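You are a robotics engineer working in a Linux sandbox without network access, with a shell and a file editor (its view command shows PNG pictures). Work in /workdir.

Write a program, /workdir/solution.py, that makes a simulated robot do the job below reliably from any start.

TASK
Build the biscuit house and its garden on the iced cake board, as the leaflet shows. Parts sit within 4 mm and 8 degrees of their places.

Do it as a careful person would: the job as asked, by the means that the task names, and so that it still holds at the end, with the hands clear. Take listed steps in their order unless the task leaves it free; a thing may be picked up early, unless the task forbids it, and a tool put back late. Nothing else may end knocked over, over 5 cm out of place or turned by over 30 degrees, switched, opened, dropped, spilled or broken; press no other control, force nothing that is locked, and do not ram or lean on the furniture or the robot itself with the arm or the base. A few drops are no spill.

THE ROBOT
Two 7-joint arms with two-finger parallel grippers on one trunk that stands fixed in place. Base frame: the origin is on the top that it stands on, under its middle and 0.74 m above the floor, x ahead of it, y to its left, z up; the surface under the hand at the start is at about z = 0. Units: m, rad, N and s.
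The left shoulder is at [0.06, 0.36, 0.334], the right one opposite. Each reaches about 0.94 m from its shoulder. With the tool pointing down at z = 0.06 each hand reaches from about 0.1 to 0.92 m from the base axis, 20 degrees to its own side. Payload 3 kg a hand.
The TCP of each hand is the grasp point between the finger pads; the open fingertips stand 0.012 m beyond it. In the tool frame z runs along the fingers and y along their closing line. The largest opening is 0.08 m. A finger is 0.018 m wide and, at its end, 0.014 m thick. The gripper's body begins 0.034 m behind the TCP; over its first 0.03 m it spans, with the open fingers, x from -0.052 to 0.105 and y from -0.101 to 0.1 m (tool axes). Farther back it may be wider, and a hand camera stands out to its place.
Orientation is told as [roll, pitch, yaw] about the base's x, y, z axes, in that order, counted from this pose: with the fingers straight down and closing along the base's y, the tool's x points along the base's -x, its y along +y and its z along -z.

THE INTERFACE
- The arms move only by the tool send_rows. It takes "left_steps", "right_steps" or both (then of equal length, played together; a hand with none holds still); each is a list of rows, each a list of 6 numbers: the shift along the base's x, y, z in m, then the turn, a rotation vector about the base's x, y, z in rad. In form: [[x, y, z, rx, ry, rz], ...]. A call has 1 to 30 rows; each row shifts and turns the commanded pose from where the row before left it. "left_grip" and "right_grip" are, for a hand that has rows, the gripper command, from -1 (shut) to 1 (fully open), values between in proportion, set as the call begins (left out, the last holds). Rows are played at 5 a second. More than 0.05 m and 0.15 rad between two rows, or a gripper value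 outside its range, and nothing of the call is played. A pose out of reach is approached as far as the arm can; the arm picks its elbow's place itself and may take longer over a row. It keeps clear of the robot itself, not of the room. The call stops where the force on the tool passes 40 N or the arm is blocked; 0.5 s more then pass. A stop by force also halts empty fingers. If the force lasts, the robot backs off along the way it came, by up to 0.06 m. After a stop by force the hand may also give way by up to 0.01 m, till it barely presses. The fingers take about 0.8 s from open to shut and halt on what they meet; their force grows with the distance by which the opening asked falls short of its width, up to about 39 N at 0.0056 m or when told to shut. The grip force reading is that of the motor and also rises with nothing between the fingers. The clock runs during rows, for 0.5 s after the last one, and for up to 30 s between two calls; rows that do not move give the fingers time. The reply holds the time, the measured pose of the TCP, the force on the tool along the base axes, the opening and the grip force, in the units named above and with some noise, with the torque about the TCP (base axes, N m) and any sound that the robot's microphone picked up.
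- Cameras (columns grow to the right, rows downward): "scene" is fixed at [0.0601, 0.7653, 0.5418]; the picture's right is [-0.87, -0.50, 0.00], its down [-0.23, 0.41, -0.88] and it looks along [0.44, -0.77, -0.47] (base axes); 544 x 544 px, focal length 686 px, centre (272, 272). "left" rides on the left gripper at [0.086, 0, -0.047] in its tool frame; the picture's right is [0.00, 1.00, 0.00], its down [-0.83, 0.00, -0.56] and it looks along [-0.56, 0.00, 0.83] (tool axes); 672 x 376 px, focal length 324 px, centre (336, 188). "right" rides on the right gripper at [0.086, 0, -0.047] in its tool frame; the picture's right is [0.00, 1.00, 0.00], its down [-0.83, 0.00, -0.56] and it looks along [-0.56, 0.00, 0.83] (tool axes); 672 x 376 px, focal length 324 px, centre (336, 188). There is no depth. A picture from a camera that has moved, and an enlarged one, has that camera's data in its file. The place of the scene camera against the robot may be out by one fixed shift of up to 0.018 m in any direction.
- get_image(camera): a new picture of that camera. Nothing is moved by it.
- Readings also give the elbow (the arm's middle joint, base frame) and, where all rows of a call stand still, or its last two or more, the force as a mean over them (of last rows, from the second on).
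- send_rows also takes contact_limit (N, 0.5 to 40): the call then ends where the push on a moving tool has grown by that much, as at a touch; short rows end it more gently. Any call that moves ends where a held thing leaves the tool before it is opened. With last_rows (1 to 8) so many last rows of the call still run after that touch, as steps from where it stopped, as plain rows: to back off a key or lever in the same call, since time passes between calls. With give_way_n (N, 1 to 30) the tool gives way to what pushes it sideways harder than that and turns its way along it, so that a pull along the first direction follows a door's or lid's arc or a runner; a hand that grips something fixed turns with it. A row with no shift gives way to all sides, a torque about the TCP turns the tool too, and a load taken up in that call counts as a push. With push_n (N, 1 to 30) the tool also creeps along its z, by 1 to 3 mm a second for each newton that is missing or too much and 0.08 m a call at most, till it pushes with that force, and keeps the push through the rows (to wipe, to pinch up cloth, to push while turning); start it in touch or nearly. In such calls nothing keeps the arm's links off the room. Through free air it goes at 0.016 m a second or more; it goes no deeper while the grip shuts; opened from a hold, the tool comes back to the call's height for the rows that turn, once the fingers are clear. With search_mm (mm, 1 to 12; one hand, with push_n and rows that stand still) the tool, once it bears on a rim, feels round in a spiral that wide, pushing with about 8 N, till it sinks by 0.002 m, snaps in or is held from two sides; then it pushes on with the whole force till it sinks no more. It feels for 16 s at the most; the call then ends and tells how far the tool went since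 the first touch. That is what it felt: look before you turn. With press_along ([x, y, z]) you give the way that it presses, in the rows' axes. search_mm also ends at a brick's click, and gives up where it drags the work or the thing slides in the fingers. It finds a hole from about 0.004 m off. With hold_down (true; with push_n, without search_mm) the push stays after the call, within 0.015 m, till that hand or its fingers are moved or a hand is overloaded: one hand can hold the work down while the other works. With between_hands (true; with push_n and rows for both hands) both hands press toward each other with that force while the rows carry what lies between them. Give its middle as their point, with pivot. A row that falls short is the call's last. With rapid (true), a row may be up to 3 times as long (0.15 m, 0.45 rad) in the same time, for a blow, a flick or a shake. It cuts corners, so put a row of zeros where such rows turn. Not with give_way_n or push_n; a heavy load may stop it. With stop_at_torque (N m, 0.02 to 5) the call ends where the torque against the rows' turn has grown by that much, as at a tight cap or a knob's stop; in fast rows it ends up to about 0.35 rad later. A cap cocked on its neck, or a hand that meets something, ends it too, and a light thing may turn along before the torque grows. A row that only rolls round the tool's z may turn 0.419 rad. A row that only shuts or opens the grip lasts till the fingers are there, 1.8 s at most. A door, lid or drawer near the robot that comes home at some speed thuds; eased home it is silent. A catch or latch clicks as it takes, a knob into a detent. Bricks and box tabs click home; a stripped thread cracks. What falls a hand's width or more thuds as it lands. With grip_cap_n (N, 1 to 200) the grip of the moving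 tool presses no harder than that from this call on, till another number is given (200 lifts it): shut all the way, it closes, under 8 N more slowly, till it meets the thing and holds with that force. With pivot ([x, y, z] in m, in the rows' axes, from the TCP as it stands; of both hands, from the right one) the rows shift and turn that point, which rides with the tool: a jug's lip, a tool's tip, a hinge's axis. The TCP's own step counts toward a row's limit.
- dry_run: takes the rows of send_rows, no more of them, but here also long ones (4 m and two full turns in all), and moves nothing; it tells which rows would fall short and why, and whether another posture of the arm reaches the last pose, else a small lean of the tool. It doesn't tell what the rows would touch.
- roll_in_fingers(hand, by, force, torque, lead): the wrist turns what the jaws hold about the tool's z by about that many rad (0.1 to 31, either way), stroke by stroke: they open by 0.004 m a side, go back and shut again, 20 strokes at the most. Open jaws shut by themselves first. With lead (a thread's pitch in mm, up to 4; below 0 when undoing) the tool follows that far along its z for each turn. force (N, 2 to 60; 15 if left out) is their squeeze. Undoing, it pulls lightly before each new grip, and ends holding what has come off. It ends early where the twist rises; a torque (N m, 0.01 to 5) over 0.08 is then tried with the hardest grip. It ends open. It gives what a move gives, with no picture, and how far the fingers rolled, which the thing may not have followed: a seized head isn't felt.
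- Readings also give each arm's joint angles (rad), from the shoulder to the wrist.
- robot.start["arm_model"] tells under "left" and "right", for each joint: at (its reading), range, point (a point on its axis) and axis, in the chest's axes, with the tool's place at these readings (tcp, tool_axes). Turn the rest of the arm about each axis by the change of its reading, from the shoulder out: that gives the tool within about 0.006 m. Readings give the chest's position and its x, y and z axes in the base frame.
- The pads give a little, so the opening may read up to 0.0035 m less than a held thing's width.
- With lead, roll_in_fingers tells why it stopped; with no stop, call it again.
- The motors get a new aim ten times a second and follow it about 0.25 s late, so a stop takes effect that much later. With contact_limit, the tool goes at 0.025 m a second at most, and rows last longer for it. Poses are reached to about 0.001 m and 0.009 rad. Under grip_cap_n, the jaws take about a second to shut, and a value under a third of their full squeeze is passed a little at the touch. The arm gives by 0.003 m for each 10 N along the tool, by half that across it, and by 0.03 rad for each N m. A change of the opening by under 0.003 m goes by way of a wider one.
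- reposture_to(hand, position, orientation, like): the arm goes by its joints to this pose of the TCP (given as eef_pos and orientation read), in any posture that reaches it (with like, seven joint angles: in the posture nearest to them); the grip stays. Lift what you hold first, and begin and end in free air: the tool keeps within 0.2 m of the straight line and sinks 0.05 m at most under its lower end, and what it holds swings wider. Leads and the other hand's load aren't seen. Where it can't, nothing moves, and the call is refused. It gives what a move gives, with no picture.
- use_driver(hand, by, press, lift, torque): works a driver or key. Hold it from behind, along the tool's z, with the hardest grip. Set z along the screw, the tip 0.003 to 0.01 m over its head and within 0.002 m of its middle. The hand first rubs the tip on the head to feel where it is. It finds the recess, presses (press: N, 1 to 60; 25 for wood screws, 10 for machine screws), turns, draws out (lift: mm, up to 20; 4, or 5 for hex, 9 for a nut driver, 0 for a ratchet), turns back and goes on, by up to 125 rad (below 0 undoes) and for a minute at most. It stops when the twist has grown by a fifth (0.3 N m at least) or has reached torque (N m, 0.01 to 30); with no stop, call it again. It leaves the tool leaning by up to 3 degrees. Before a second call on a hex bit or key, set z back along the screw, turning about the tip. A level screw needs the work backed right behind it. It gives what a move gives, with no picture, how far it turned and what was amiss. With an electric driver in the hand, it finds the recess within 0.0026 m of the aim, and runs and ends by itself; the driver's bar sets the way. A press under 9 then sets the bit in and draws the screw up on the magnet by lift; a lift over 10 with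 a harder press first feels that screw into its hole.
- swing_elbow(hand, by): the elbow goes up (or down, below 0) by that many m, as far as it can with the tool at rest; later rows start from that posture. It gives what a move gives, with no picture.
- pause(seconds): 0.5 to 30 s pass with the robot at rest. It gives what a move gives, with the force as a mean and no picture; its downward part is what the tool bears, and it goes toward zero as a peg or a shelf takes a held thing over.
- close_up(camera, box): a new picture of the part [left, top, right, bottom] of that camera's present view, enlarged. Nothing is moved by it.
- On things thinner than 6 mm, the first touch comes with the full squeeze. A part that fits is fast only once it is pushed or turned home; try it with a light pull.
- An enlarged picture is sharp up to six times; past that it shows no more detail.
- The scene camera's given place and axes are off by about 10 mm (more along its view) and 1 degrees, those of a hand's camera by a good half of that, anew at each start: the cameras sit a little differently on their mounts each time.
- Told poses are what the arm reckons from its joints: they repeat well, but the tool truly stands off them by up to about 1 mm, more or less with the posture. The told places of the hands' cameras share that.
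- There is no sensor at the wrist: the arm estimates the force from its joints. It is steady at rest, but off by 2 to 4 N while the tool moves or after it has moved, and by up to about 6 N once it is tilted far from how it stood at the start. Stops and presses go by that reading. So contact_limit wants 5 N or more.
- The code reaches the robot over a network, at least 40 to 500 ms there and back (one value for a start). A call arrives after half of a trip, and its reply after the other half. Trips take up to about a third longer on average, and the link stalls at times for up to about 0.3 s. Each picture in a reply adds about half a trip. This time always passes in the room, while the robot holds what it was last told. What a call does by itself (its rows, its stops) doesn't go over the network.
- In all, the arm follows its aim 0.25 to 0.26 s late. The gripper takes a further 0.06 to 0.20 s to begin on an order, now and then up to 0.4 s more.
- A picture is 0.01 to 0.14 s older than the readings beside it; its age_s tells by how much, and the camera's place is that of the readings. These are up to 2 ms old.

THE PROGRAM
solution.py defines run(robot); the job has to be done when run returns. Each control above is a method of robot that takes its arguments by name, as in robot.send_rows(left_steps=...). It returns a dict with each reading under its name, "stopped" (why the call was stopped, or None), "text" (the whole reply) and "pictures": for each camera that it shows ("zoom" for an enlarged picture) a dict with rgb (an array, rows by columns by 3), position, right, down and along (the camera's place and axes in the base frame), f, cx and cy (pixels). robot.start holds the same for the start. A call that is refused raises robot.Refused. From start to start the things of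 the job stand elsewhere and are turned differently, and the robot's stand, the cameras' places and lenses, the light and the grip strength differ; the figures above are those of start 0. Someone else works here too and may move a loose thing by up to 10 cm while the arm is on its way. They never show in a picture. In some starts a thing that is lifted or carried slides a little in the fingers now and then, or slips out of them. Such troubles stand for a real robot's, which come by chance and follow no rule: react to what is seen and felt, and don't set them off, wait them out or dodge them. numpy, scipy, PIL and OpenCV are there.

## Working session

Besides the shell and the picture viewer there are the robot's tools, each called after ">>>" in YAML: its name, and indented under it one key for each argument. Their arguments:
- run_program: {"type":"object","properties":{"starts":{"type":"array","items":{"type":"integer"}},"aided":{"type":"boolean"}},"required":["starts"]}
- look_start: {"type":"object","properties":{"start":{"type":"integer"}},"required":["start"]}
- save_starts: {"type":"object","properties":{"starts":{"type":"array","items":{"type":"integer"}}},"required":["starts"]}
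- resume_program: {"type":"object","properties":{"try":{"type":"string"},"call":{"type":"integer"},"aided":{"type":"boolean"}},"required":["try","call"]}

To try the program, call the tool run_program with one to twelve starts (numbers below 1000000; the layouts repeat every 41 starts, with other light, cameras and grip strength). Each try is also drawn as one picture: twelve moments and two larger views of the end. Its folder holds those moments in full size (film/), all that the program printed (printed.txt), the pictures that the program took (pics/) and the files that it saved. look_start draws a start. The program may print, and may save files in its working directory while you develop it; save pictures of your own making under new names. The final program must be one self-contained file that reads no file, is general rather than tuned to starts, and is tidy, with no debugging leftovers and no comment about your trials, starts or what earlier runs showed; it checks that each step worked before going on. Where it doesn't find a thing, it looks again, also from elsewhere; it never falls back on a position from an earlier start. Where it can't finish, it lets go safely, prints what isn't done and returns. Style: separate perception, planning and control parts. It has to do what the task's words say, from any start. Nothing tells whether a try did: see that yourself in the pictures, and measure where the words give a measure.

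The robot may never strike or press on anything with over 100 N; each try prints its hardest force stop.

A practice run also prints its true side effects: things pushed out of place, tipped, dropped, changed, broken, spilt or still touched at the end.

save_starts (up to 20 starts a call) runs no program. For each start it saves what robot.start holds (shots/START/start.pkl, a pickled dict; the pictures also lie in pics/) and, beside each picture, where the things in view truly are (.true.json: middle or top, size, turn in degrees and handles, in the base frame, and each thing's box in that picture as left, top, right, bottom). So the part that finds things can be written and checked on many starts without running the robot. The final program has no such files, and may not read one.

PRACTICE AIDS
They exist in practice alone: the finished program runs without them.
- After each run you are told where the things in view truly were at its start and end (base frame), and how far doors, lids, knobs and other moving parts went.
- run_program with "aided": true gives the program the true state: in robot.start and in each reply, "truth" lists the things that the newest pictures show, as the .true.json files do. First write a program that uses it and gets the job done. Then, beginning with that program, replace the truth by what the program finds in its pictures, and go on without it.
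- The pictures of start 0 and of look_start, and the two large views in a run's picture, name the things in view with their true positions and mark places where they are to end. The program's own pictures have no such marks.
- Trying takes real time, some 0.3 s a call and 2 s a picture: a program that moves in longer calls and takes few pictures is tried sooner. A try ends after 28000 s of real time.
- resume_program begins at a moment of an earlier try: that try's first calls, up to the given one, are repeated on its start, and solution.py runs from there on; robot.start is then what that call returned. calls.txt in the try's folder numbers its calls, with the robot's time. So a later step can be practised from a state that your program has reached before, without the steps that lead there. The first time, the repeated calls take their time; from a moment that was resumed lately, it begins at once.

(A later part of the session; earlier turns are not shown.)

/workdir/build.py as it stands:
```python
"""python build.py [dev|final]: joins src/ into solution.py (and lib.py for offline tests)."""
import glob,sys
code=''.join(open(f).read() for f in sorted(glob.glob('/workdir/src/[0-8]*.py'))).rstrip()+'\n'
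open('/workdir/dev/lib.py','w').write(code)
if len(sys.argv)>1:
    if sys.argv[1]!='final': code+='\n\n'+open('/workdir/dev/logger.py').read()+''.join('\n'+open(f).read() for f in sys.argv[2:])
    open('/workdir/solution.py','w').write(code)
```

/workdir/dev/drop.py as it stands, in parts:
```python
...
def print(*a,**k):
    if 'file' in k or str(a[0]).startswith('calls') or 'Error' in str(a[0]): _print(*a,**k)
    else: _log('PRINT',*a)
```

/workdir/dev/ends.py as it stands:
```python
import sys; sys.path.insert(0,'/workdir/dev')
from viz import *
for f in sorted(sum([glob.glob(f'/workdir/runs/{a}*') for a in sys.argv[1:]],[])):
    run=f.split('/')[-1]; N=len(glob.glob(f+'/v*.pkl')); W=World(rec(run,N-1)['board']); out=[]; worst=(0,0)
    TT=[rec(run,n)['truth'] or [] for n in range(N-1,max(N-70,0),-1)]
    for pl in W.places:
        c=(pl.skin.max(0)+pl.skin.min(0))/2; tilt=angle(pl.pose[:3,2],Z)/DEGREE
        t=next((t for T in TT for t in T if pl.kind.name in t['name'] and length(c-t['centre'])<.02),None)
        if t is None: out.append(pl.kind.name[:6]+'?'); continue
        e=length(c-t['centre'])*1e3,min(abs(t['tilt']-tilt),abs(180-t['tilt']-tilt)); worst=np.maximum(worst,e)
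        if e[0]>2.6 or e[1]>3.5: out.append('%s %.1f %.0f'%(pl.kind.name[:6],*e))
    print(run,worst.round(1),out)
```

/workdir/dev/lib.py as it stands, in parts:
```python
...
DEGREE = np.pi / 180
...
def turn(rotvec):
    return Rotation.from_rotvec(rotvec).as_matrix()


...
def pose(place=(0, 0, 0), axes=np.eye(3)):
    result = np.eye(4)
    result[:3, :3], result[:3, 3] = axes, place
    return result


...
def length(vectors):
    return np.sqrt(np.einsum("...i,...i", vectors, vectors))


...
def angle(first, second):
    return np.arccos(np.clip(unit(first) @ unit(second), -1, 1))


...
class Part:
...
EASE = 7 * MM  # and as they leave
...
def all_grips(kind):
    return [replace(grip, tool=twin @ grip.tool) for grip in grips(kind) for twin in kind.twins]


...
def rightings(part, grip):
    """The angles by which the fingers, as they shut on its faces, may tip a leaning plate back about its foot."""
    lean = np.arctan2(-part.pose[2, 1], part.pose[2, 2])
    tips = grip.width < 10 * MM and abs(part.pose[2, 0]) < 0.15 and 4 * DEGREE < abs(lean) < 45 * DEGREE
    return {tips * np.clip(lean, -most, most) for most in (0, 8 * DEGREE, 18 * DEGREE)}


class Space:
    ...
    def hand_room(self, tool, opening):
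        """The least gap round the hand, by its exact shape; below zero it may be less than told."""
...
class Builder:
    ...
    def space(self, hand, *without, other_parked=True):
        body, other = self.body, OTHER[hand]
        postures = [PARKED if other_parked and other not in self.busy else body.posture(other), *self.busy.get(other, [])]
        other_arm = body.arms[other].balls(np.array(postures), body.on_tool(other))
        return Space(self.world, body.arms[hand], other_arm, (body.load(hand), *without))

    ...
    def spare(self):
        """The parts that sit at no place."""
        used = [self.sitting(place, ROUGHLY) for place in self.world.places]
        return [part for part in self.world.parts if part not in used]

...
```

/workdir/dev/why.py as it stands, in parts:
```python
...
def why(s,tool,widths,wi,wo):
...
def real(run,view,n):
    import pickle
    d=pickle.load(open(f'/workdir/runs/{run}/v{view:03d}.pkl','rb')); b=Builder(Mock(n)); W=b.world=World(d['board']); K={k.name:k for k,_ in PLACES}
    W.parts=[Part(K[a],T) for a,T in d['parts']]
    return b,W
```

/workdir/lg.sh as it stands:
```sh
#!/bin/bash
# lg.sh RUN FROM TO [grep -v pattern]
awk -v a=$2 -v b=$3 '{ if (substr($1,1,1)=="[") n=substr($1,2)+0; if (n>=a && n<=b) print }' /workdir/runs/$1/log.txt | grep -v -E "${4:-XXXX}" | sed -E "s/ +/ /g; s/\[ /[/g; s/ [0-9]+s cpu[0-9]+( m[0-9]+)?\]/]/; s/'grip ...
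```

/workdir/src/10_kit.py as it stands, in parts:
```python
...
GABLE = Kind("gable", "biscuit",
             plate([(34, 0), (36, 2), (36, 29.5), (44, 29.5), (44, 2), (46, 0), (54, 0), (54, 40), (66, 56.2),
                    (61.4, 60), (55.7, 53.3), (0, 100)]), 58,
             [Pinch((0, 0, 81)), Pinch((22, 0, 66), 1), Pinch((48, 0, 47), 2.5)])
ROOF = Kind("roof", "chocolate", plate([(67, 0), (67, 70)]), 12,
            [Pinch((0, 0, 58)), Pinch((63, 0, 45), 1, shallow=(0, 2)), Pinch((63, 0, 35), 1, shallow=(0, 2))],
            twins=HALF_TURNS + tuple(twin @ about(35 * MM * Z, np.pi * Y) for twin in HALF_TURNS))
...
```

```bash
cd /workdir; sed -n 1,50p src/20_robot.py; cat > /tmp/t.py <<'E'
import sys; sys.path.insert(0,'/workdir/dev')
from why import *
b,W=real('029_start85',78,85%41)
roofs=[p for p in W.parts if p.kind is ROOF]
for p in [p for p in b.spare() if p.kind is GABLE]:
  for wo in ([],roofs):
    s=b.space('left',p,*wo); R=[]
    for g in all_grips(GABLE):
        for r in rightings(p,g):
            sw=Part(GABLE,p.pose@pose(axes=turn(r*X))); T=sw.pose@g.tool; span=g.width+2*length(sw.points-p.points).max()
            if angle(T[:3,2],-Z)<95*DEGREE: R.append((round(s.hand_room(T,span+EASE)*1e3,1),round(r/DEGREE),(T[:3,3]*1e3).round().tolist(),T[:3,2].round(2).tolist(),why(s,T,(span+EASE,g.width),-.065*T[:3,2],.093*sw.pose[:3,2])))
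    print(len(wo),*sorted(R)[-4:],sep='\n')
E
python /tmp/t.py
```

```text
# ======================================================================================
# Known sizes: the robot
# ======================================================================================

TOOL_DOWN = np.diag([-1.0, 1.0, -1.0])
CAMERA = pose((0.086, 0, -0.047), turn(-34.2 * DEGREE * Y) @ turn(np.pi / 2 * Z))
PAD = 3 * MM * Z  # the middle of the pads, from the TCP
WIDEST = 0.08
EASY_POSTURE = np.array([0.3, 0, 0, 2.2, 0, 1.1, -0.4])
TRUNK = Boxes([((-250, 70), (-68, 68), (-100, 105)), ((-250, 0), (-45, 45), (0, 600)), ((-250, 0), (-80, 80), (600, 1500))])
PARKED = np.array([0.1, -1.05, 0, 2.45, 0, 1.55, 0.1])
DRUM = (0.104, 0.165)  # radius and height of the room that the robot keeps round the foot of each arm

# The hand behind its fingers: body, flange and wrist; plug; camera stalk; camera.
PALM = [((-21, 21), (-105, 105), (-110, -32)), ((-35, 35), (-35, 35), (-110, -87)), ((-48, 48), (-92, 92), (-155, -105)),
        ((-52.5, -20), (-17, 17), (-82, -43)),
        ((20, 55), (-9, 9), (-102, -77)), ((55, 85), (-9, 9), (-93, -67)),
        ((74, 97), (-16, 16), (-85, -49)), ((97, 103), (-16, 16), (-78, -52)), ((103, 110), (-16, 16), (-74, -61))]
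PALM_BALLS = np.array([(0, y, z, 28) for y in (-84, -56, -28, 0, 28, 56, 84) for z in (-54, -88)]
                      + [(0, y, -130, 48) for y in (-45, 0, 45)]
                      + [(-38, 0, -62, 26), (93, 0, -67, 24), (60, 0, -83, 16), (35, 0, -92, 16)]) * MM


def pointing(yaw, pitch):
    """The tool's axes, from degrees."""
    return turn(Z * yaw * DEGREE) @ turn(Y * pitch * DEGREE) @ TOOL_DOWN


def fingers(opening):
    """The limits of the boxes that make up both fingers; the first four are the pads."""
    steps = [(9, (0, 14.5), (-6, 10)), (7, (0, 14.5), (10, 12)), (9.3, (6, 17.5), (-10, -6)),
             (9.8, (6, 21), (-15, -10)), (10.5, (6, 26.5), (-35, -15))]
    return [((-x, x), side * (np.array(ys) + opening / 2 / MM), zs) for x, ys, zs in steps for side in (-1, 1)]


@lru_cache(maxsize=None)
def hand_skin(opening):
    """Points all over the hand, and by how much its bulk is overstated at each."""
    rounded, sharp = Boxes(PALM[:3]).skin(30 * MM), Boxes(PALM[3:] + fingers(opening)).skin(30 * MM)
    return np.vstack([rounded, sharp]), np.repeat([5 * MM, 0], [len(rounded), len(sharp)])


def finger_balls(opening):
    return np.array([(0, side * (opening / 2 / MM + y), z, 15) for side in (-1, 1) for y, z in ((7, 2), (16, -20))]) * MM


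class Arm:
    """The kinematics and the rough bulk of one arm. Postures are rows of seven joint angles."""

    def __init__(self, start, hand):
0
(np.float64(7.0), 9, [425.0, 285.0, 94.0], [-0.0, 0.26, -0.97], 'handway')
(np.float64(7.0), 9, [425.0, 285.0, 94.0], [-0.0, 0.26, -0.97], 'handway')
(np.float64(7.4), 9, [425.0, 286.0, 94.0], [0.0, -0.0, -1.0], 'handway')
(np.float64(7.4), 9, [425.0, 286.0, 94.0], [0.0, -0.0, -1.0], 'handway')
2
(np.float64(7.0), 9, [425.0, 285.0, 94.0], [-0.0, 0.26, -0.97], 'handway')
(np.float64(7.0), 9, [425.0, 285.0, 94.0], [-0.0, 0.26, -0.97], 'handway')
(np.float64(7.4), 9, [425.0, 286.0, 94.0], [0.0, -0.0, -1.0], 'handway')
(np.float64(7.4), 9, [425.0, 286.0, 94.0], [0.0, -0.0, -1.0], 'handway')
0
(np.float64(-1.9), -18, [461.0, 319.0, 66.0], [0.1, -0.86, -0.5], 'hand')
(np.float64(-1.9), -8, [452.0, 219.0, 63.0], [0.27, 0.71, -0.65], 'hand')
(np.float64(-1.6), -18, [460.0, 218.0, 64.0], [0.11, 0.87, -0.48], 'hand')
(np.float64(-0.9), -8, [452.0, 219.0, 63.0], [0.27, 0.71, -0.65], 'hand')
2
(np.float64(-1.9), -8, [452.0, 219.0, 63.0], [0.27, 0.71, -0.65], 'hand')
(np.float64(-1.6), -18, [460.0, 218.0, 64.0], [0.11, 0.87, -0.48], 'hand')
(np.float64(-1.0), 0, [445.0, 219.0, 60.0], [0.44, 0.51, -0.74], 'hand')
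(np.float64(-0.9), -8, [452.0, 219.0, 63.0], [0.27, 0.71, -0.65], 'hand')
```

```bash
cd /workdir; (timeout 500 python dev/fallen.py plan "list(range(8,57,4))" > /tmp/f1.txt 2>&1 &) ; timeout 500 python dev/fallen.py plan "list(range(1,57,4))" > /tmp/f2.txt 2>&1; sleep 20; cat /tmp/f1.txt /tmp/f2.txt | cut -c1-130; pkill -f fallen.py; python build.py dev
```

```text
8 door [ -23. -187.    9.] tilt 1 1s r;
12 wall [-69. 281.   2.] tilt 90 7s l edge[-60.  12.  29.] lean15;
16 gable [ 60. 237.  37.] tilt 0 0s l;
20 short [  60. -333.   10.] tilt 0 1s r;
24 door [-46. -70.   2.] tilt 100 18s l edge[-2. 13. -1.] lean15 door>[ 0.3  -0.24]; r;
28 fence [ -20. -196.   -9.] tilt 96 10s r edge[-15.  10.  17.] lean6;
32 tall  [ 115. -237.   22.] tilt 0 0s l;
36 fence [  37. -142.   17.] tilt 0 0s l;
40 short [  60. -321.   10.] tilt 1 0s r;
44 wall [-132.  219.   -3.] tilt 103 6s r edge[ 0.  5. 28.] lean10;
48 short [  22. -223.    7.] tilt 40 29s r short>[ 0.18 -0.29]; l;
1 gable [ 62. 217.   2.] tilt 90 4s r edge[61. 13. 28.] lean23;
5 tall  [ 122. -329.   36.] tilt 0 0s r;
9 short [  32. -160.   21.] tilt 69 1s l;
13 short [  40. -325.   -3.] tilt 108 9s r edge[ 0.  6. 22.] lean8;
17 short [  29. -270.   -2.] tilt 69 44s l;
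21 wall [-69. 291.  15.] tilt 0 0s r;
25 roof [ 85. 259.   2.] tilt 89 11s l;
29 wall [-166.  284.  -15.] tilt 99 19s r edge[29. 15. 29.] lean26;
33 fence [   5. -343.    3.] tilt 0 0s l;
37 wall [-69. 220.  23.] tilt 6 0s r;
41 tall  [ 153. -117.    0.] tilt 128 5s l edge[20.  4.  1.] lean60;
45 gable [121. 211.  44.] tilt 8 0s l;
49 tall  [ 129. -283.   -6.] tilt 95 6s l edge[19.  7.  2.] lean15;
53 short [  40. -232.   -3.] tilt 106 4s l edge[0. 6. 3.] lean0;
```

>>> run_program:
  starts: [200,201,202,203,204,205,210]
  aided: true

```text
start 200: the program ran to its end; ended at 1360 s after 651 calls; force stops 0; side effects: none; picture: runs/031_start200/film.png
truly, at the start (base frame, m): biscuit wall middle [0.24, 0.285, 0.039], turned -90.0 degrees; biscuit roof middle [0.332, 0.285, 0.045], turned -90.0 degrees; biscuit gable middle [0.424, 0.285, 0.06], turned -90.0 degrees; biscuit fence middle [0.36, -0.24, 0.027], turned -90.0 degrees; short tree half middle [0.415, -0.24, 0.034], turned -90.0 degrees; tall tree half middle [0.47, -0.24, 0.048], turned -90.0 degrees; biscuit wall middle [0.286, 0.285, 0.039], turned -90.0 degrees; biscuit roof middle [0.378, 0.285, 0.045], turned -90.0 degrees; biscuit gable middle [0.47, 0.285, 0.06], turned -90.0 degrees; biscuit fence middle [0.36, -0.345, 0.027], turned -90.0 degrees; short tree half middle [0.415, -0.345, 0.034], turned -90.0 degrees; tall tree half middle [0.47, -0.345, 0.048], turned -90.0 degrees; biscuit door middle [0.305, -0.24, 0.032], turned -90.0 degrees; biscuit chimney middle [0.434, -0.443, 0.021], turned 15.0 degrees; yellow gumdrop middle [0.191, 0.016, 0.01], turned 135.0 degrees; purple gumdrop middle [0.163, -0.224, 0.01], turned 157.0 degrees
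truly, at the end (base frame, m): biscuit wall middle [0.39, 0.095, 0.052], turned -180.0 degrees; biscuit roof middle [0.39, 0.025, 0.101], turned 0.0 degrees; biscuit gable middle [0.434, 0.055, 0.073], turned 90.0 degrees; biscuit fence middle [0.257, 0.11, 0.04], turned -89.0 degrees; short tree half middle [0.424, -0.069, 0.047], turned 91.0 degrees; tall tree half middle [0.424, -0.07, 0.061], turned -1.0 degrees; biscuit wall middle [0.39, 0.015, 0.052], turned -180.0 degrees; biscuit roof middle [0.39, 0.085, 0.101], turned 0.0 degrees; biscuit gable middle [0.347, 0.055, 0.073], turned 90.0 degrees; biscuit fence middle [0.257, 0.0, 0.04], turned 90.0 degrees; short tree half middle [0.35, -0.12, 0.047], turned -89.0 degrees; tall tree half middle [0.351, -0.12, 0.061], turned -180.0 degrees; biscuit door middle [0.326, 0.054, 0.045], turned 90.0 degrees; biscuit chimney middle [0.39, 0.055, 0.138], turned -90.0 degrees; yellow gumdrop middle [0.321, -0.046, 0.033], turned -178.0 degrees; purple gumdrop middle [0.269, -0.083, 0.033], turned -118.0 degrees
At the gable: it slipped out of the fingers.
At the chimney: it has slid in the fingers.
The house and its garden are built.
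calls 614 views 159 clock 1360.0 cpu 128 MB 567

start 201: the program ran to its end; ended at 1512 s after 667 calls; force stops 0; side effects: none; picture: runs/031_start201/film.png
truly, at the start (base frame, m): biscuit wall middle [0.24, 0.285, 0.039], turned -90.0 degrees; biscuit roof middle [0.332, 0.285, 0.045], turned -90.0 degrees; biscuit gable middle [0.424, 0.285, 0.06], turned -90.0 degrees; biscuit fence middle [0.36, -0.24, 0.027], turned -90.0 degrees; short tree half middle [0.415, -0.24, 0.034], turned -90.0 degrees; tall tree half middle [0.47, -0.24, 0.048], turned -90.0 degrees; biscuit wall middle [0.286, 0.285, 0.039], turned -90.0 degrees; biscuit roof middle [0.378, 0.285, 0.045], turned -90.0 degrees; biscuit gable middle [0.47, 0.285, 0.06], turned -90.0 degrees; biscuit fence middle [0.36, -0.345, 0.027], turned -90.0 degrees; short tree half middle [0.415, -0.345, 0.034], turned -90.0 degrees; tall tree half middle [0.47, -0.345, 0.048], turned -90.0 degrees; biscuit door middle [0.305, -0.24, 0.032], turned -90.0 degrees; biscuit chimney middle [0.157, -0.23, 0.021], turned -81.0 degrees; yellow gumdrop middle [0.324, -0.196, 0.02], turned -98.0 degrees; purple gumdrop middle [0.181, -0.234, 0.01], turned -117.0 degrees
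truly, at the end (base frame, m): biscuit wall middle [0.39, 0.094, 0.052], turned 180.0 degrees; biscuit roof middle [0.39, 0.025, 0.101], turned 0.0 degrees; biscuit gable middle [0.434, 0.055, 0.073], turned 90.0 degrees; biscuit fence middle [0.257, 0.11, 0.04], turned -90.0 degrees; short tree half middle [0.35, -0.12, 0.047], turned -90.0 degrees; tall tree half middle [0.351, -0.12, 0.061], turned 179.0 degrees; biscuit wall middle [0.391, 0.015, 0.052], turned 179.0 degrees; biscuit roof middle [0.39, 0.085, 0.101], turned 0.0 degrees; biscuit gable middle [0.347, 0.055, 0.073], turned -90.0 degrees; biscuit fence middle [0.258, 0.0, 0.04], turned 90.0 degrees; short tree half middle [0.422, -0.07, 0.047], turned -90.0 degrees; tall tree half middle [0.423, -0.071, 0.061], turned 0.0 degrees; biscuit door middle [0.326, 0.054, 0.045], turned 90.0 degrees; biscuit chimney middle [0.39, 0.055, 0.137], turned 90.0 degrees; yellow gumdrop middle [0.321, -0.045, 0.033], turned -143.0 degrees; purple gumdrop middle [0.27, -0.083, 0.033], turned 63.0 degrees
The house and its garden are built.
calls 626 views 163 clock 1511.5 cpu 189 MB 505

start 202: the program ran to its end; ended at 1418 s after 633 calls; force stops 0; side effects: none; picture: runs/031_start202/film.png
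truly, at the start (base frame, m): biscuit wall middle [0.24, 0.285, 0.039], turned -90.0 degrees; biscuit roof middle [0.332, 0.285, 0.045], turned -90.0 degrees; biscuit gable middle [0.424, 0.285, 0.06], turned -90.0 degrees; biscuit fence middle [0.36, -0.24, 0.027], turned -90.0 degrees; short tree half middle [0.415, -0.24, 0.034], turned -90.0 degrees; tall tree half middle [0.47, -0.24, 0.048], turned -90.0 degrees; biscuit wall middle [0.286, 0.285, 0.039], turned -90.0 degrees; biscuit roof middle [0.378, 0.285, 0.045], turned -90.0 degrees; biscuit gable middle [0.47, 0.285, 0.06], turned -90.0 degrees; biscuit fence middle [0.36, -0.345, 0.027], turned -90.0 degrees; short tree half middle [0.415, -0.345, 0.034], turned -90.0 degrees; tall tree half middle [0.47, -0.345, 0.048], turned -90.0 degrees; biscuit door middle [0.305, -0.24, 0.032], turned -90.0 degrees; biscuit chimney middle [0.561, -0.314, 0.021], turned 55.0 degrees; purple gumdrop middle [0.433, -0.456, 0.009], turned -178.0 degrees; orange gumdrop middle [0.271, -0.29, 0.02], turned -147.0 degrees
truly, at the end (base frame, m): biscuit wall middle [0.39, 0.095, 0.052], turned -180.0 degrees; biscuit roof middle [0.391, 0.025, 0.101], turned 1.0 degrees; biscuit gable middle [0.434, 0.055, 0.073], turned 90.0 degrees; biscuit fence middle [0.256, 0.11, 0.04], turned -90.0 degrees; short tree half middle [0.423, -0.07, 0.047], turned 90.0 degrees; tall tree half middle [0.423, -0.07, 0.061], turned -179.0 degrees; biscuit wall middle [0.39, 0.015, 0.052], turned -180.0 degrees; biscuit roof middle [0.39, 0.085, 0.101], turned -179.0 degrees; biscuit gable middle [0.346, 0.054, 0.073], turned -90.0 degrees; biscuit fence middle [0.257, 0.0, 0.04], turned 90.0 degrees; short tree half middle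 [0.35, -0.12, 0.047], turned -90.0 degrees; tall tree half middle [0.35, -0.119, 0.061], turned -179.0 degrees; biscuit door middle [0.325, 0.056, 0.045], turned 89.0 degrees; biscuit chimney middle [0.389, 0.055, 0.137], turned 91.0 degrees; yellow gumdrop middle [0.32, -0.045, 0.033], turned 88.0 degrees; purple gumdrop middle [0.269, -0.083, 0.033], turned 15.0 degrees
The house and its garden are built.
calls 597 views 157 clock 1418.0 cpu 165 MB 538

start 203: the program ran to its end; ended at 1479 s after 678 calls; force stops 0; side effects: none; picture: runs/031_start203/film.png
truly, at the start (base frame, m): biscuit wall middle [0.24, 0.285, 0.039], turned -90.0 degrees; biscuit roof middle [0.332, 0.285, 0.045], turned -90.0 degrees; biscuit gable middle [0.424, 0.285, 0.06], turned -90.0 degrees; biscuit fence middle [0.36, -0.24, 0.027], turned -90.0 degrees; short tree half middle [0.415, -0.24, 0.034], turned -90.0 degrees; tall tree half middle [0.47, -0.24, 0.048], turned -90.0 degrees; biscuit wall middle [0.286, 0.285, 0.039], turned -90.0 degrees; biscuit roof middle [0.378, 0.285, 0.045], turned -90.0 degrees; biscuit gable middle [0.47, 0.285, 0.06], turned -90.0 degrees; biscuit fence middle [0.36, -0.345, 0.027], turned -90.0 degrees; short tree half middle [0.415, -0.345, 0.034], turned -90.0 degrees; tall tree half middle [0.47, -0.345, 0.048], turned -90.0 degrees; biscuit door middle [0.305, -0.24, 0.032], turned -90.0 degrees; biscuit chimney middle [0.545, -0.217, 0.021], turned 8.0 degrees; yellow gumdrop middle [0.547, -0.262, 0.009], turned -86.0 degrees; purple gumdrop middle [0.356, -0.417, 0.01], turned -153.0 degrees
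truly, at the end (base frame, m): biscuit wall middle [0.39, 0.095, 0.052], turned 180.0 degrees; biscuit roof middle [0.39, 0.025, 0.101], turned 0.0 degrees; biscuit gable middle [0.433, 0.055, 0.073], turned 90.0 degrees; biscuit fence middle [0.257, 0.11, 0.04], turned -89.0 degrees; short tree half middle [0.424, -0.071, 0.047], turned 91.0 degrees; tall tree half middle [0.423, -0.071, 0.061], turned 0.0 degrees; biscuit wall middle [0.39, 0.015, 0.052], turned 180.0 degrees; biscuit roof middle [0.391, 0.085, 0.101], turned 0.0 degrees; biscuit gable middle [0.346, 0.055, 0.073], turned -90.0 degrees; biscuit fence middle [0.257, 0.0, 0.04], turned 91.0 degrees; short tree half middle [0.35, -0.12, 0.047], turned -89.0 degrees; tall tree half middle [0.35, -0.12, 0.061], turned 179.0 degrees; biscuit door middle [0.326, 0.054, 0.045], turned 91.0 degrees; biscuit chimney middle [0.39, 0.055, 0.137], turned -90.0 degrees; yellow gumdrop middle [0.321, -0.045, 0.033], turned -159.0 degrees; purple gumdrop middle [0.271, -0.083, 0.033], turned 116.0 degrees
The house and its garden are built.
calls 641 views 177 clock 1479.2 cpu 193 MB 532

start 204: the program ran to its end; ended at 1452 s after 595 calls; force stops 0; side effects: none; picture: runs/031_start204/film.png
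truly, at the start (base frame, m): biscuit wall middle [0.24, 0.285, 0.039], turned -90.0 degrees; biscuit roof middle [0.332, 0.285, 0.045], turned -90.0 degrees; biscuit gable middle [0.424, 0.285, 0.06], turned -90.0 degrees; biscuit fence middle [0.36, -0.24, 0.027], turned -90.0 degrees; short tree half middle [0.415, -0.24, 0.034], turned -90.0 degrees; tall tree half middle [0.47, -0.24, 0.048], turned -90.0 degrees; biscuit wall middle [0.286, 0.285, 0.039], turned -90.0 degrees; biscuit roof middle [0.378, 0.285, 0.045], turned -90.0 degrees; biscuit gable middle [0.47, 0.285, 0.06], turned -90.0 degrees; biscuit fence middle [0.36, -0.345, 0.027], turned -90.0 degrees; short tree half middle [0.415, -0.345, 0.034], turned -90.0 degrees; tall tree half middle [0.47, -0.345, 0.048], turned -90.0 degrees; biscuit door middle [0.305, -0.24, 0.032], turned -90.0 degrees; biscuit chimney middle [0.183, -0.29, 0.021], turned -20.0 degrees; yellow gumdrop middle [0.508, -0.25, 0.01], turned 9.0 degrees; orange gumdrop middle [0.23, -0.404, 0.02], turned -158.0 degrees
truly, at the end (base frame, m): biscuit wall middle [0.39, 0.095, 0.052], turned -180.0 degrees; biscuit roof middle [0.39, 0.024, 0.102], turned 0.0 degrees; biscuit gable middle [0.434, 0.054, 0.073], turned 90.0 degrees; biscuit fence middle [0.257, 0.11, 0.04], turned -90.0 degrees; short tree half middle [0.423, -0.07, 0.047], turned 92.0 degrees; tall tree half middle [0.423, -0.071, 0.061], turned -180.0 degrees; biscuit wall middle [0.391, 0.015, 0.052], turned -180.0 degrees; biscuit roof middle [0.39, 0.085, 0.101], turned 180.0 degrees; biscuit gable middle [0.346, 0.054, 0.073], turned -90.0 degrees; biscuit fence middle [0.257, 0.0, 0.04], turned 90.0 degrees; short tree half middle [0.35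, -0.12, 0.047], turned -89.0 degrees; tall tree half middle [0.35, -0.12, 0.061], turned -180.0 degrees; biscuit door middle [0.326, 0.054, 0.045], turned 91.0 degrees; biscuit chimney middle [0.389, 0.054, 0.138], turned -90.0 degrees; yellow gumdrop middle [0.321, -0.044, 0.033], turned -66.0 degrees; purple gumdrop middle [0.271, -0.083, 0.033], turned -31.0 degrees
The house and its garden are built.
calls 558 views 144 clock 1451.9 cpu 132 MB 525

start 205: the program ran to its end; ended at 1328 s after 618 calls; force stops 0; side effects: none; picture: runs/031_start205/film.png
truly, at the start (base frame, m): biscuit wall middle [0.24, 0.285, 0.039], turned -90.0 degrees; biscuit roof middle [0.332, 0.285, 0.045], turned -90.0 degrees; biscuit gable middle [0.424, 0.285, 0.06], turned -90.0 degrees; biscuit fence middle [0.36, -0.24, 0.027], turned -90.0 degrees; short tree half middle [0.415, -0.24, 0.034], turned -90.0 degrees; tall tree half middle [0.47, -0.24, 0.048], turned -90.0 degrees; biscuit wall middle [0.286, 0.285, 0.039], turned -90.0 degrees; biscuit roof middle [0.378, 0.285, 0.045], turned -90.0 degrees; biscuit gable middle [0.47, 0.285, 0.06], turned -90.0 degrees; biscuit fence middle [0.36, -0.345, 0.027], turned -90.0 degrees; short tree half middle [0.415, -0.345, 0.034], turned -90.0 degrees; tall tree half middle [0.47, -0.345, 0.048], turned -90.0 degrees; biscuit door middle [0.305, -0.24, 0.032], turned -90.0 degrees; biscuit chimney middle [0.17, -0.22, 0.021], turned -153.0 degrees; yellow gumdrop middle [0.194, -0.137, 0.01], turned -126.0 degrees; purple gumdrop middle [0.507, -0.389, 0.01], turned 66.0 degrees
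truly, at the end (base frame, m): biscuit wall middle [0.389, 0.095, 0.052], turned -180.0 degrees; biscuit roof middle [0.39, 0.025, 0.101], turned 0.0 degrees; biscuit gable middle [0.434, 0.055, 0.073], turned 90.0 degrees; biscuit fence middle [0.256, 0.109, 0.04], turned -90.0 degrees; short tree half middle [0.424, -0.07, 0.047], turned 90.0 degrees; tall tree half middle [0.422, -0.071, 0.061], turned 0.0 degrees; biscuit wall middle [0.39, 0.016, 0.052], turned 180.0 degrees; biscuit roof middle [0.39, 0.085, 0.101], turned 180.0 degrees; biscuit gable middle [0.346, 0.055, 0.073], turned -90.0 degrees; biscuit fence middle [0.257, 0.0, 0.04], turned 90.0 degrees; short tree half middle [0.35, -0.12, 0.047], turned -89.0 degrees; tall tree half middle [0.35, -0.119, 0.061], turned 180.0 degrees; biscuit door middle [0.326, 0.054, 0.045], turned 90.0 degrees; biscuit chimney middle [0.39, 0.055, 0.137], turned -90.0 degrees; yellow gumdrop middle [0.32, -0.045, 0.033], turned 103.0 degrees; purple gumdrop middle [0.27, -0.084, 0.033], turned -106.0 degrees
The house and its garden are built.
calls 584 views 154 clock 1327.7 cpu 145 MB 550

start 210: the program ran to its end; ended at 1238 s after 587 calls; force stops 0; side effects: none; picture: runs/031_start210/film.png
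truly, at the start (base frame, m): biscuit wall middle [0.19, 0.185, 0.039], turned -90.0 degrees; biscuit roof middle [0.282, 0.185, 0.045], turned -90.0 degrees; biscuit gable middle [0.374, 0.185, 0.06], turned -90.0 degrees; biscuit fence middle [0.31, -0.34, 0.027], turned -90.0 degrees; short tree half middle [0.365, -0.34, 0.034], turned -90.0 degrees; tall tree half middle [0.42, -0.34, 0.048], turned -90.0 degrees; biscuit wall middle [0.236, 0.185, 0.039], turned -90.0 degrees; biscuit roof middle [0.328, 0.185, 0.045], turned -90.0 degrees; biscuit gable middle [0.42, 0.185, 0.06], turned -90.0 degrees; biscuit fence middle [0.31, -0.445, 0.027], turned -90.0 degrees; short tree half middle [0.365, -0.445, 0.034], turned -90.0 degrees; tall tree half middle [0.42, -0.445, 0.048], turned -90.0 degrees; biscuit door middle [0.255, -0.34, 0.032], turned -90.0 degrees; biscuit chimney middle [0.094, -0.238, 0.021], turned -80.0 degrees; blue bottle middle [0.8, -0.23, 0.434], turned 90.0 degrees; biscuit house leaflet middle [0.57, 0.085, 0.133], turned -90.0 degrees
truly, at the end (base frame, m): biscuit wall middle [0.341, -0.005, 0.052], turned 180.0 degrees; biscuit roof middle [0.341, -0.075, 0.101], turned 180.0 degrees; biscuit gable middle [0.297, -0.045, 0.073], turned -90.0 degrees; biscuit fence middle [0.207, 0.011, 0.04], turned 90.0 degrees; short tree half middle [0.373, -0.17, 0.047], turned -91.0 degrees; tall tree half middle [0.373, -0.171, 0.061], turned -180.0 degrees; biscuit wall middle [0.341, -0.085, 0.052], turned 180.0 degrees; biscuit roof middle [0.34, -0.015, 0.101], turned 0.0 degrees; biscuit gable middle [0.384, -0.045, 0.073], turned -90.0 degrees; biscuit fence middle [0.207, -0.099, 0.04], turned 89.0 degrees; short tree half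 middle [0.301, -0.219, 0.047], turned -90.0 degrees; tall tree half middle [0.3, -0.219, 0.061], turned -180.0 degrees; biscuit door middle [0.276, -0.045, 0.045], turned 90.0 degrees; biscuit chimney middle [0.34, -0.045, 0.137], turned 90.0 degrees; yellow gumdrop middle [0.269, -0.144, 0.033], turned -90.0 degrees; purple gumdrop middle [0.22, -0.183, 0.033], turned -55.0 degrees
The house and its garden are built.
calls 551 views 149 clock 1238.0 cpu 151 MB 490
```

```bash
cd /workdir; python dev/ends.py 031 | tail -12 | cut -c1-200; python dev/story.py 031 | cut -c1-200 | grep '!'; (timeout 1500 python dev/tumble.py "[1,3,4,6,7,9,11,13,16]" "range(20,25)" > /tmp/f1.txt 2>&1 &) ; timeout 1500 python dev/tumble.py "[1,3,4,6,7,9,11,13,16]" "range(25,30)" > /tmp/f2.txt 2>&1; echo done
```

```text
031_start200 [2.3 0. ] ['orange?']
031_start201 [1.8 0. ] ['orange?']
031_start202 [1.9 0. ] ['orange?']
031_start203 [2. 0.] ['orange?']
031_start204 [1.7 0. ] []
031_start205 [1.8 0. ] ['orange?']
031_start210 [2. 0.] ['orange?']
== 031_start200!165 slipped out of finge, S ga 0/0, l[0 0 84] r[0 -3 29] l[0 0 61] l[65 0 33] r[0 -1 41] !314 has slid in fingers, l[1 0 40] r[1 0 40] l[2 0 68] r[0 0 63] r[3 0 29] l[27 0 28] l[0 0 19
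Still running in the background as job /tmp/bash_jobs.1000/0a61f39428be (pid 14977).
```

```bash
cd /workdir; cat /tmp/f1.txt /tmp/f2.txt | wc -l; cat /tmp/f1.txt /tmp/f2.txt | grep -E "NO|LOOP|Error" | cut -c1-170
```

```text
70
3 20 L32 gable [ 30 155   4] up [-0.1  1.   0.1] 35s NOPLAN
4 24 L24 door [-30   3  17] up [-0.9  0.2 -0.3] 12s NOHANDOVER
4 27 L40 door [ -45 -188  -10] up [0. 1. 0.] 87s NOHANDOVER
```

```bash
cd /workdir; for r in 029_start85 029_start86 029_start88 029_start83; do grep -n "!! advance the other hand did not" runs/$r/log.txt | sed -E 's/^[0-9]+:\[([0-9]+).*/\1/' | while read n; do echo "-- $r $n"; ./lg.sh $r $((n-3)) $((n-2)) zzzz 230 | grep rows; done; done | head -60
```

```text
-- 029_start85 501
[498] rows right 30 [-0.1 37.8 -37.8 2.1 -0.4 0.3] {lim: 7} -> [0.3404, -0.0207, 0.3504] [0.78, 0.0, 0.002] F [-0.8, -2.8, -1.5] w 0.0221 0.1 
[499] rows right 7 [-0. 8.8 -8.8 0.5 -0.1 0.1] {lim: 7} -> [0.3402, -0.0115, 0.3413] [0.78, 0.0, 0.002] F [-0.4, -1.4, -1.2] w 0.0221 0.1 
-- 029_start85 514
[511] rows right 30 [21.7 31.1 -37.8 0.6 -0.9 -0.7] {lim: 7} -> [0.3292, -0.0098, 0.3502] [0.787, 0.004, -0.613] F [-1.0, -0.9, 0.5] w 0.0221 0.0 
[512] rows right 7 [5.1 7.2 -8.8 0.1 -0.2 -0.2] {lim: 7} -> [0.3349, -0.003, 0.3416] [0.787, 0.004, -0.613] F [-4.6, -2.2, -1.8] w 0.0221 0.1 
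-- 029_start85 637
[634] rows right 30 [-0. 38. -37.9 1.9 -0.1 0. ] {lim: 7} -> [0.3595, -0.0164, 0.3457] [0.784, 0.0, 0.002] F [-0.3, 0.0, 0.3] w 0.0221 0.1 
[635] rows right 7 [-0. 8.9 -8.9 0.4 -0. 0. ] {lim: 7} -> [0.3595, -0.0075, 0.3366] [0.785, 0.0, 0.002] F [-1.2, -1.6, -1.3] w 0.0221 0.2 
-- 029_start85 653
[650] rows right 30 [22. 31.1 -37.9 -0.5 1.3 -1.5] {lim: 7} -> [0.3688, -0.0324, 0.3471] [0.787, -0.007, -0.602] F [0.6, -4.5, -3.4] w 0.0221 0.1 
[651] rows right 7 [5.1 7.3 -8.8 -0.1 0.3 -0.3] {lim: 7} -> [0.3738, -0.0253, 0.3385] [0.787, -0.007, -0.602] F [0.2, -1.8, 0.3] w 0.0221 0.1 
-- 029_start86 404
[401] rows right 30 [21.7 31.2 -38.2 1. 1.2 0.4] {lim: 7} -> [0.333, -0.0241, 0.3604] [0.78, -0.003, -0.607] F [-2.0, 0.6, -0.7] w 0.0224 0.2 
[402] rows right 7 [5.1 7.3 -8.9 0.2 0.3 0.1] {lim: 7} -> [0.3381, -0.0172, 0.3516] [0.78, -0.003, -0.607] F [-2.6, 1.1, -0.5] w 0.0224 0.1 
-- 029_start86 420
[417] rows right 30 [35.5 13.2 -37.8 -1.4 0.4 1.5] {lim: 7} -> [0.3267, -0.0054, 0.3601] [0.79, 0.011, -1.234] F [-3.4, 1.6, -2.7] w 0.0224 0.0 
[418] rows right 7 [8.3 3.1 -8.8 -0.3 0.1 0.3] {lim: 7} -> [0.3359, -0.003, 0.3508] [0.791, 0.011, -1.232] F [-2.8, 1.5, -2.8] w 0.0224 0.1 
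-- 029_start86 434
[431] rows right 30 [-0.2 38.3 -37.5 -0. 0.2 1.1] {lim: 7} -> [0.3601, -0.032, 0.3654] [0.796, 0.019, -0.019] F [-2.5, 0.2, -0.4] w 0.0224 0.0 
[432] rows right 7 [-0. 8.9 -8.7 -0. 0. 0.3] {lim: 7} -> [0.3602, -0.0224, 0.3569] [0.794, 0.019, -0.019] F [-3.5, 0.3, -0.5] w 0.0224 0.1 
-- 029_start86 840
[837] rows right 30 [21.6 31.3 -38.1 -0.3 0.7 -0.2] {lim: 7} -> [0.3636, -0.0344, 0.351] [0.784, 0.0, -0.612] F [-4.3, 0.4, -0.1] w 0.0221 0.0 
[838] rows right 7 [5. 7.3 -8.9 -0.1 0.2 -0. ] {lim: 7} -> [0.3687, -0.0281, 0.3427] [0.784, 0.0, -0.612] F [-4.8, 1.7, -0.6] w 0.0221 0.0 
-- 029_start86 853
[850] rows right 30 [-0. 38.6 -37.6 -0.4 1.4 2.2] {lim: 7} -> [0.386, -0.0177, 0.3456] [0.796, -0.009, 0.003] F [-4.3, 0.1, 0.2] w 0.0221 0.0 
[851] rows right 7 [-0. 9. -8.8 -0.1 0.3 0.5] {lim: 7} -> [0.3863, -0.009, 0.3364] [0.796, -0.009, 0.003] F [-3.9, -0.1, 1.1] w 0.0221 0.0 
-- 029_start86 868
[865] rows right 30 [-25.9 42.6 -19. -1.1 0.4 -0.5] {lim: 7} -> [0.3922, -0.0085, 0.3457] [1.199, -0.136, 0.6] F [-4.4, -0.4, -1.6] w 0.0221 0.1 
[866] rows right 8 [-6.9 11.4 -5.1 -0.3 0.1 -0.1] {lim: 7} -> [0.3845, 0.0024, 0.3411] [1.199, -0.136, 0.6] F [-4.1, -0.4, -0.5] w 0.0221 0.1 
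-- 029_start88 646
[643] rows left 30 [22.1 -30.6 -37.7 -1.6 -0.8 1.9] {lim: 7} -> [0.359, 0.0329, 0.353] [-0.782, 0.005, 0.616] F [0.8, 1.2, -0.4] w 0.0218 0.0 
[644] rows left 7 [5.1 -7.1 -8.8 -0.4 -0.2 0.4] {lim: 7} -> [0.3641, 0.026, 0.344] [-0.782, 0.005, 0.616] F [1.9, 2.6, -0.9] w 0.0218 0.0 
-- 029_start88 659
[656] rows left 30 [0.8 -37.9 -38.5 0.8 0.4 3. ] {lim: 7} -> [0.3785, 0.0223, 0.3537] [-0.78, 0.009, 0.023] F [0.5, -0.1, 0.7] w 0.0218 0.1 
[657] rows left 6 [0.2 -7.6 -7.7 0.2 0.1 0.6] {lim: 7} -> [0.3785, 0.0141, 0.3453] [-0.78, 0.009, 0.025] F [0.4, -0.3, 2.0] w 0.0218 0.1 
-- 029_start83 694
[691] rows right 30 [0.1 37.7 -38.1 -0.3 -1. -1.6] {lim: 7} -> [0.347, -0.0264, 0.356] [-0.791, -0.004, 3.14] F [3.1, -1.0, 1.2] w 0.0218 0.1 
[692] rows right 7 [0. 8.8 -8.9 -0.1 -0.2 -0.4] {lim: 7} -> [0.3472, -0.0174, 0.3463] [-0.791, -0.004, 3.14] F [2.2, 1.0, 2.0] w 0.0218 0.0 
```

```bash
cd /workdir; ./lg.sh 029_start85 626 668 zzzz 200 | grep -v repost | head -60; sed -n 50,153p src/20_robot.py
```

```text
[627] view 166 left f 467 eye [0.358 0.102 0.297] along [0.01 -0.98 -0.19]
[629] view 167 right f 887 eye [0.522 0.002 0.562] along [-0.57 0. -0.82]
[629] track fence [166, 167] [360.8 12.8 317.5] [44.9 -0.4 0.2] sup 1.00 n 145 rough 0.10 doubt 0.93 moved [-0. -0.2 -0.3] [-0.3 -0.4 0.4]
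[630] rows left 1 [-0.8 -0.8 0.5 5.6 7.5 -3.4] -> [0.3595, 0.0142, 0.3268] [-0.007, -0.787, -1.562] F [0.0, 2.2, -1.1] w 0.0682 14.0 
[631] rows right 4 [0. 0. 0. 0. 0. 0.] {cap: 15, 'right_grip': -0.45} -> [0.4455, 0.0022, 0.5279] [0.002, -0.012, -3.14] F [1.3, -0.5, -0.3] w 0.0221 0.0 
[631] >> come_to right [360. -9.2 339.2] [45. 0. 0.] goal [360. 12.1 318. ] [45.2 0. 0. ]
[633] rows right 30 [-0. 38. -37.9 1.9 -0.1 0. ] {lim: 7} -> [0.3598, -0.0552, 0.3848] [0.784, 0.0, 0.002] F [-0.1, -1.8, -2.5] w 0.0221 0.1 
[634] rows right 30 [-0. 38. -37.9 1.9 -0.1 0. ] {lim: 7} -> [0.3595, -0.0164, 0.3457] [0.784, 0.0, 0.002] F [-0.3, 0.0, 0.3] w 0.0221 0.1 
[635] rows right 7 [-0. 8.9 -8.9 0.4 -0. 0. ] {lim: 7} -> [0.3595, -0.0075, 0.3366] [0.785, 0.0, 0.002] F [-1.2, -1.6, -1.3] w 0.0221 0.2 
[636] rows right 4 [0. 0. 0. 0. 0. 0.] {cap: 15, 'right_grip': -0.45} -> [0.3596, -0.0076, 0.3365] [0.784, 0.0, 0.002] F [-1.2, -2.5, -0.6] w 0.0221 0.1 
[637] rows right 25 [0.7 -86.9 87.6 0. 0. 0. ] -> [0.3603, -0.0944, 0.4246] [0.785, -0.002, 0.002] F [-0.4, 0.6, -3.0] w 0.0221 0.0 
[637] !! hand_over the other hand did not get hold of it
[637] !! advance the other hand did not get hold of it
[637] PRINT At the fence: the other hand did not get hold of it.
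[637] >> advance fence 1
[637] >> hand_over left
[637] >> come_to left [368.7 12.3 326.7] [-1. -45. -124.] goal False
[640] view 168 left f 467 eye [0.416 0.085 0.298] along [-0.55 -0.81 -0.19]
[643] view 169 right f 1166 eye [0.546 -0.106 0.637] along [-0.49 0.29 -0.82]
[643] track fence [168, 169] [367.2 10.6 317.5] [45.1 -0.3 -34.2] sup 1.00 n 144 rough 0.10 doubt 0.96 moved [0. -0.3 -0.1] [0.1 0.2 0.1]
[644] rows left 1 [-0.3 -0.8 0.5 -0.3 0.9 -8.8] -> [0.3686, 0.0115, 0.327] [-0.007, -0.787, -2.175] F [-0.4, 1.1, 0.6] w 0.0682 13.4 
[645] rows right 4 [0. 0. 0. 0. 0. 0.] {cap: 15, 'right_grip': -0.45} -> [0.48, -0.067, 0.6028] [-0.002, -0.014, 2.616] F [1.8, -0.3, -0.1] w 0.0221 0.0 
[645] >> come_to right [375.7 -22.9 340. ] [45. -0. -35.] goal [366.9 9.9 318. ] [45. -0.3 -34.7]
[649] rows right 30 [22. 31.1 -37.9 -0.5 1.3 -1.5] {lim: 7} -> [0.3483, -0.0625, 0.3857] [0.787, -0.007, -0.602] F [-0.8, -2.0, -0.3] w 0.0221 0.0 
[650] rows right 30 [22. 31.1 -37.9 -0.5 1.3 -1.5] {lim: 7} -> [0.3688, -0.0324, 0.3471] [0.787, -0.007, -0.602] F [0.6, -4.5, -3.4] w 0.0221 0.1 
[651] rows right 7 [5.1 7.3 -8.8 -0.1 0.3 -0.3] {lim: 7} -> [0.3738, -0.0253, 0.3385] [0.787, -0.007, -0.602] F [0.2, -1.8, 0.3] w 0.0221 0.1 
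[652] rows right 4 [0. 0. 0. 0. 0. 0.] {cap: 15, 'right_grip': -0.45} -> [0.3739, -0.0254, 0.3385] [0.787, -0.007, -0.602] F [-1.0, -3.5, -0.1] w 0.0221 0.1 
[653] rows right 24 [-46.6 -67.2 86.8 0. 0. 0. ] -> [0.328, -0.093, 0.4243] [0.787, -0.007, -0.602] F [0.1, -0.8, -3.6] w 0.0221 0.0 
[653] !! hand_over the other hand did not get hold of it
[653] !! advance the other hand did not get hold of it
[653] PRINT At the fence: the other hand did not get hold of it.
[653] >> advance fence 1
[653] >> hand_over left
[653] >> come_to left [360. 15.2 327. ] [-0. -45. -89.] goal False
[656] view 170 left f 468 eye [0.358 0.102 0.297] along [0.01 -0.98 -0.19]
[658] view 171 right f 888 eye [0.521 0.001 0.562] along [-0.57 0. -0.82]
[658] track fence [170, 171] [360.5 12.8 317.3] [44.8 -0.4 0.4] sup 1.00 n 145 rough 0.09 doubt 0.93 moved [0. 0.1 0.1] [-0.2 -0.1 -0.1]
[659] rows left 1 [-0.5 -0.8 0.7 4. 1.3 -0. ] -> [0.3593, 0.0145, 0.3278] [-0.007, -0.778, -1.56] F [0.0, 0.8, -0.3] w 0.0682 13.5 
[660] rows right 4 [0. 0. 0. 0. 0. 0.] {cap: 15, 'right_grip': -0.45} -> [0.4446, 0.0018, 0.5274] [-0.003, -0.014, -3.14] F [3.2, 0.4, 1.0] w 0.0221 0.0 
[660] >> come_to right [386. -9.7 340.1] [45. -0. 0.] goal [360. 12. 318.] [45.1 -0.4 0.4]
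[662] rows right 30 [-0.2 37.9 -38. -0.9 -0.5 2.2] {lim: 7} -> [0.3857, -0.0558, 0.3852] [0.789, -0.007, 0.003] F [0.1, -1.7, -2.6] w 0.0221 0.0 
[663] rows right 30 [-0.2 37.9 -38. -0.9 -0.5 2.2] {lim: 7} -> [0.3859, -0.0166, 0.3465] [0.789, -0.007, 0.003] F [-0.7, -2.0, -1.7] w 0.0221 0.1 
[664] rows right 7 [-0. 8.9 -8.9 -0.2 -0.1 0.5] {lim: 7} -> [0.3854, -0.0078, 0.3379] [0.789, -0.007, 0.003] F [-1.1, -2.1, -1.9] w 0.0221 0.1 
[665] rows right 9 [0. 0. 0. 0. 0. 0.] {cap: 15, 'right_grip': -1.0} -> [0.3854, -0.008, 0.3378] [0.789, -0.007, 0.003] F [0.8, -1.5, -2.5] w 0.0058 14.9 
[666] rows left 4 [0. 0. 0. 0. 0. 0.] {cap: 15, 'left_grip': 0.93} -> [0.3596, 0.0148, 0.3277] [-0.007, -0.779, -1.56] F [-0.9, 0.7, -0.3] w 0.0771 0.1 
[667] rows left 25 [-0. 85. 84.8 0. 0. 0. ] -> [0.3599, 0.0998, 0.4127] [-0.007, -0.78, -1.56] F [0.0, -1.1, -1.8] w 0.0771 0.1 
[667] >> set_down fence place
[667] >> come_to right [257.9 136. 50.4] [0. -0. 90.] goal [257.3 110.8 22.6] [0. 0. 90.]
    def __init__(self, start, hand):
        model = start["arm_model"][hand]
        chest = pose(start["chest position"], turn(turn_vector(np.transpose(start["chest axes"]))))
        self.hand, self.zero, self.range = hand, np.array(model["at"]), np.array(model["range"]).T
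        self.points = apply(chest, np.array(model["point"]))
        self.axes = unit(np.array(model["axis"])) @ chest[:3, :3].T
        self.tool_at_zero = chest @ pose(model["tcp"], turn(turn_vector(np.transpose(model["tool_axes"]))))
        self.cross = np.array([np.cross(np.eye(3), axis) for axis in self.axes])
        self.links, self.bulk = self._bulk()
        self.offsets = np.zeros(7)  # by how much the joints truly stand off their readings
        self.refused = []  # postures that the robot would not go to

    def _bulk(self):
        """Balls that fill the links, and for each the last joint that moves it."""
        shoulder, _, upper, elbow, wrist = self.points[:5]
        forearm = self.axes[4] * np.sign(self.axes[4] @ (wrist - elbow))
        bulge = self.axes[5] * (-1 if self.hand == "left" else 1)
        rows = [(0, shoulder - drop * Z, r) for drop, r in ((0.17, 0.064), (0.13, 0.066), (0.09, 0.075))]
        rows += [(0, shoulder + side * 0.065 * self.axes[1], 0.075) for side in (-1, 0, 1)]
        rows += [(1, shoulder + share * (upper - shoulder), 0.07) for share in (0.3, 0.5, 0.7, 0.9)]
        rows += [(2, elbow + side * 0.055 * self.axes[3], 0.066) for side in (-1, 1)]
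        rows += [(4, wrist - back * forearm + out * bulge, r) for back, out, r in (
            (0.31, 0, 0.066), (0.24, 0, 0.064), (0.18, 0.04, 0.055), (0.12, 0.07, 0.05), (0.06, 0.08, 0.05),
            (0, 0.07, 0.062), (0, 0, 0.058))]
        rows += [(5, apply(self.tool_at_zero, -back * Z), 0.056) for back in (0.245, 0.19)]
        return np.array([row[0] for row in rows]), np.array([(*row[1], row[2]) for row in rows])

    def stand_distance(self, points):
        """How far points are from the trunk and from the foot of either arm."""
        out = length(np.abs(points[..., :2] - self.points[0, :2] * (1, 0)) - np.abs(self.points[0, :2] * (0, 1)))
        beyond = np.stack([out, points[..., 2]], -1) - DRUM
        return np.minimum(length(np.maximum(beyond, 0)) + np.minimum(beyond.max(-1), 0), TRUNK.distance(points))

    def motions(self, postures):
        """For each posture and joint, how the link behind that joint has moved from the model's posture."""
        change = (np.atleast_2d(postures) - self.zero)[..., None, None]
        result = np.zeros(change.shape[:2] + (4, 4))
        result[..., :3, :3] = np.eye(3) + np.sin(change) * self.cross + (1 - np.cos(change)) * (self.cross @ self.cross)
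        result[..., :3, 3] = self.points - (result[..., :3, :3] @ self.points[..., None])[..., 0]
        result[..., 3, 3] = 1
        for joint in range(1, 7):
            result[:, joint] = result[:, joint - 1] @ result[:, joint]
        return result

    def tool(self, posture):
        return self.motions(posture)[0, 6] @ self.tool_at_zero

    def error(self, posture):
        """The motion from where the arm reckons its tool to where it truly is."""
        return self.tool(posture + self.offsets) @ inverse(self.tool(posture))

    def joints(self, moved):
        """The joints' axes, and a point on each, after the motions."""
        turned = moved[..., :3, :3]
        return (turned @ self.axes[..., None])[..., 0], (turned @ self.points[..., None])[..., 0] + moved[..., :3, 3]

    def balls(self, postures, on_tool):
        """The balls of the links, and then those that ride on the tool, in each posture."""
        bulk = np.vstack([self.bulk, balls(apply(self.tool_at_zero, on_tool[:, :3]), on_tool[:, 3])])
        moved = self.motions(postures)[:, np.r_[self.links, np.full(len(on_tool), 6)]]
        result = (moved @ balls(bulk[:, :3], 1)[..., None])[..., 0]
        result[..., 3] = bulk[:, 3]
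        return result

    def approach(self, postures, target, rounds=8, ease=0.0, margin=0.05):
        """Bend each posture as little as can be till its tool is at target; also tells which got there."""
        for count in range(rounds + 1):
            moved = self.motions(postures)
            tools = moved[:, 6] @ self.tool_at_zero
            miss = np.c_[target[:3, 3] - tools[:, :3, 3],
                         0.3 * turn_vector(target[:3, :3] @ tools[:, :3, :3].transpose(0, 2, 1))]
            if count == rounds:
                return postures, length(miss) < MM
            axes, points = self.joints(moved)
            rates = np.concatenate([np.cross(axes, tools[:, None, :3, 3] - points), 0.3 * axes], 2)
            pull = -ease * self._strain(postures)[1] * (count < rounds - 4)
            miss -= (pull[:, None] @ rates)[:, 0]
            damped = rates.transpose(0, 2, 1) @ rates + 1e-4 * np.eye(6)
            step = pull + (rates @ np.linalg.solve(damped, miss[..., None]))[..., 0]
            step /= np.maximum(1, np.abs(step).max(1, keepdims=True) / (0.5 if ease else 0.15))
            postures = np.clip(postures + step, self.range[0] + margin, self.range[1] - margin)

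    def _strain(self, postures):
        """How awkward each posture is, and the gradient of that."""
        weights = np.array([0.1, 0.1, 0.3, 0.1, 0.2, 0.1, 0.03])
        over = postures - np.clip(postures, self.range[0] + 0.35, self.range[1] - 0.35)
        off = postures - EASY_POSTURE
        return (weights * off ** 2 + 4 * over ** 2).sum(-1), 2 * weights * off + 8 * over

    def strain(self, postures):
        return self._strain(postures)[0] + sum(2 * np.exp(-2 * length(postures - one) ** 2) for one in self.refused)

    def postures(self, target):
        """Postures that put the tool at target, the easiest first."""
        seeds = EASY_POSTURE + RANDOM.normal(size=(24, 7)) * [0.8, 0.5, 0.8, 0.3, 0.9, 0.6, 1.6]
        found, good = self.approach(np.clip(seeds, *self.range), target, 26, ease=0.2, margin=0.08)
        return found[good][np.argsort(self.strain(found[good]))]

    def variants(self, posture, target):
        """Postures round a given one that keep the tool at target."""
        found, good = self.approach(posture + RANDOM.normal(size=(20, 7)) * 0.4, target, 14, margin=0.08)
        return found[good]
```

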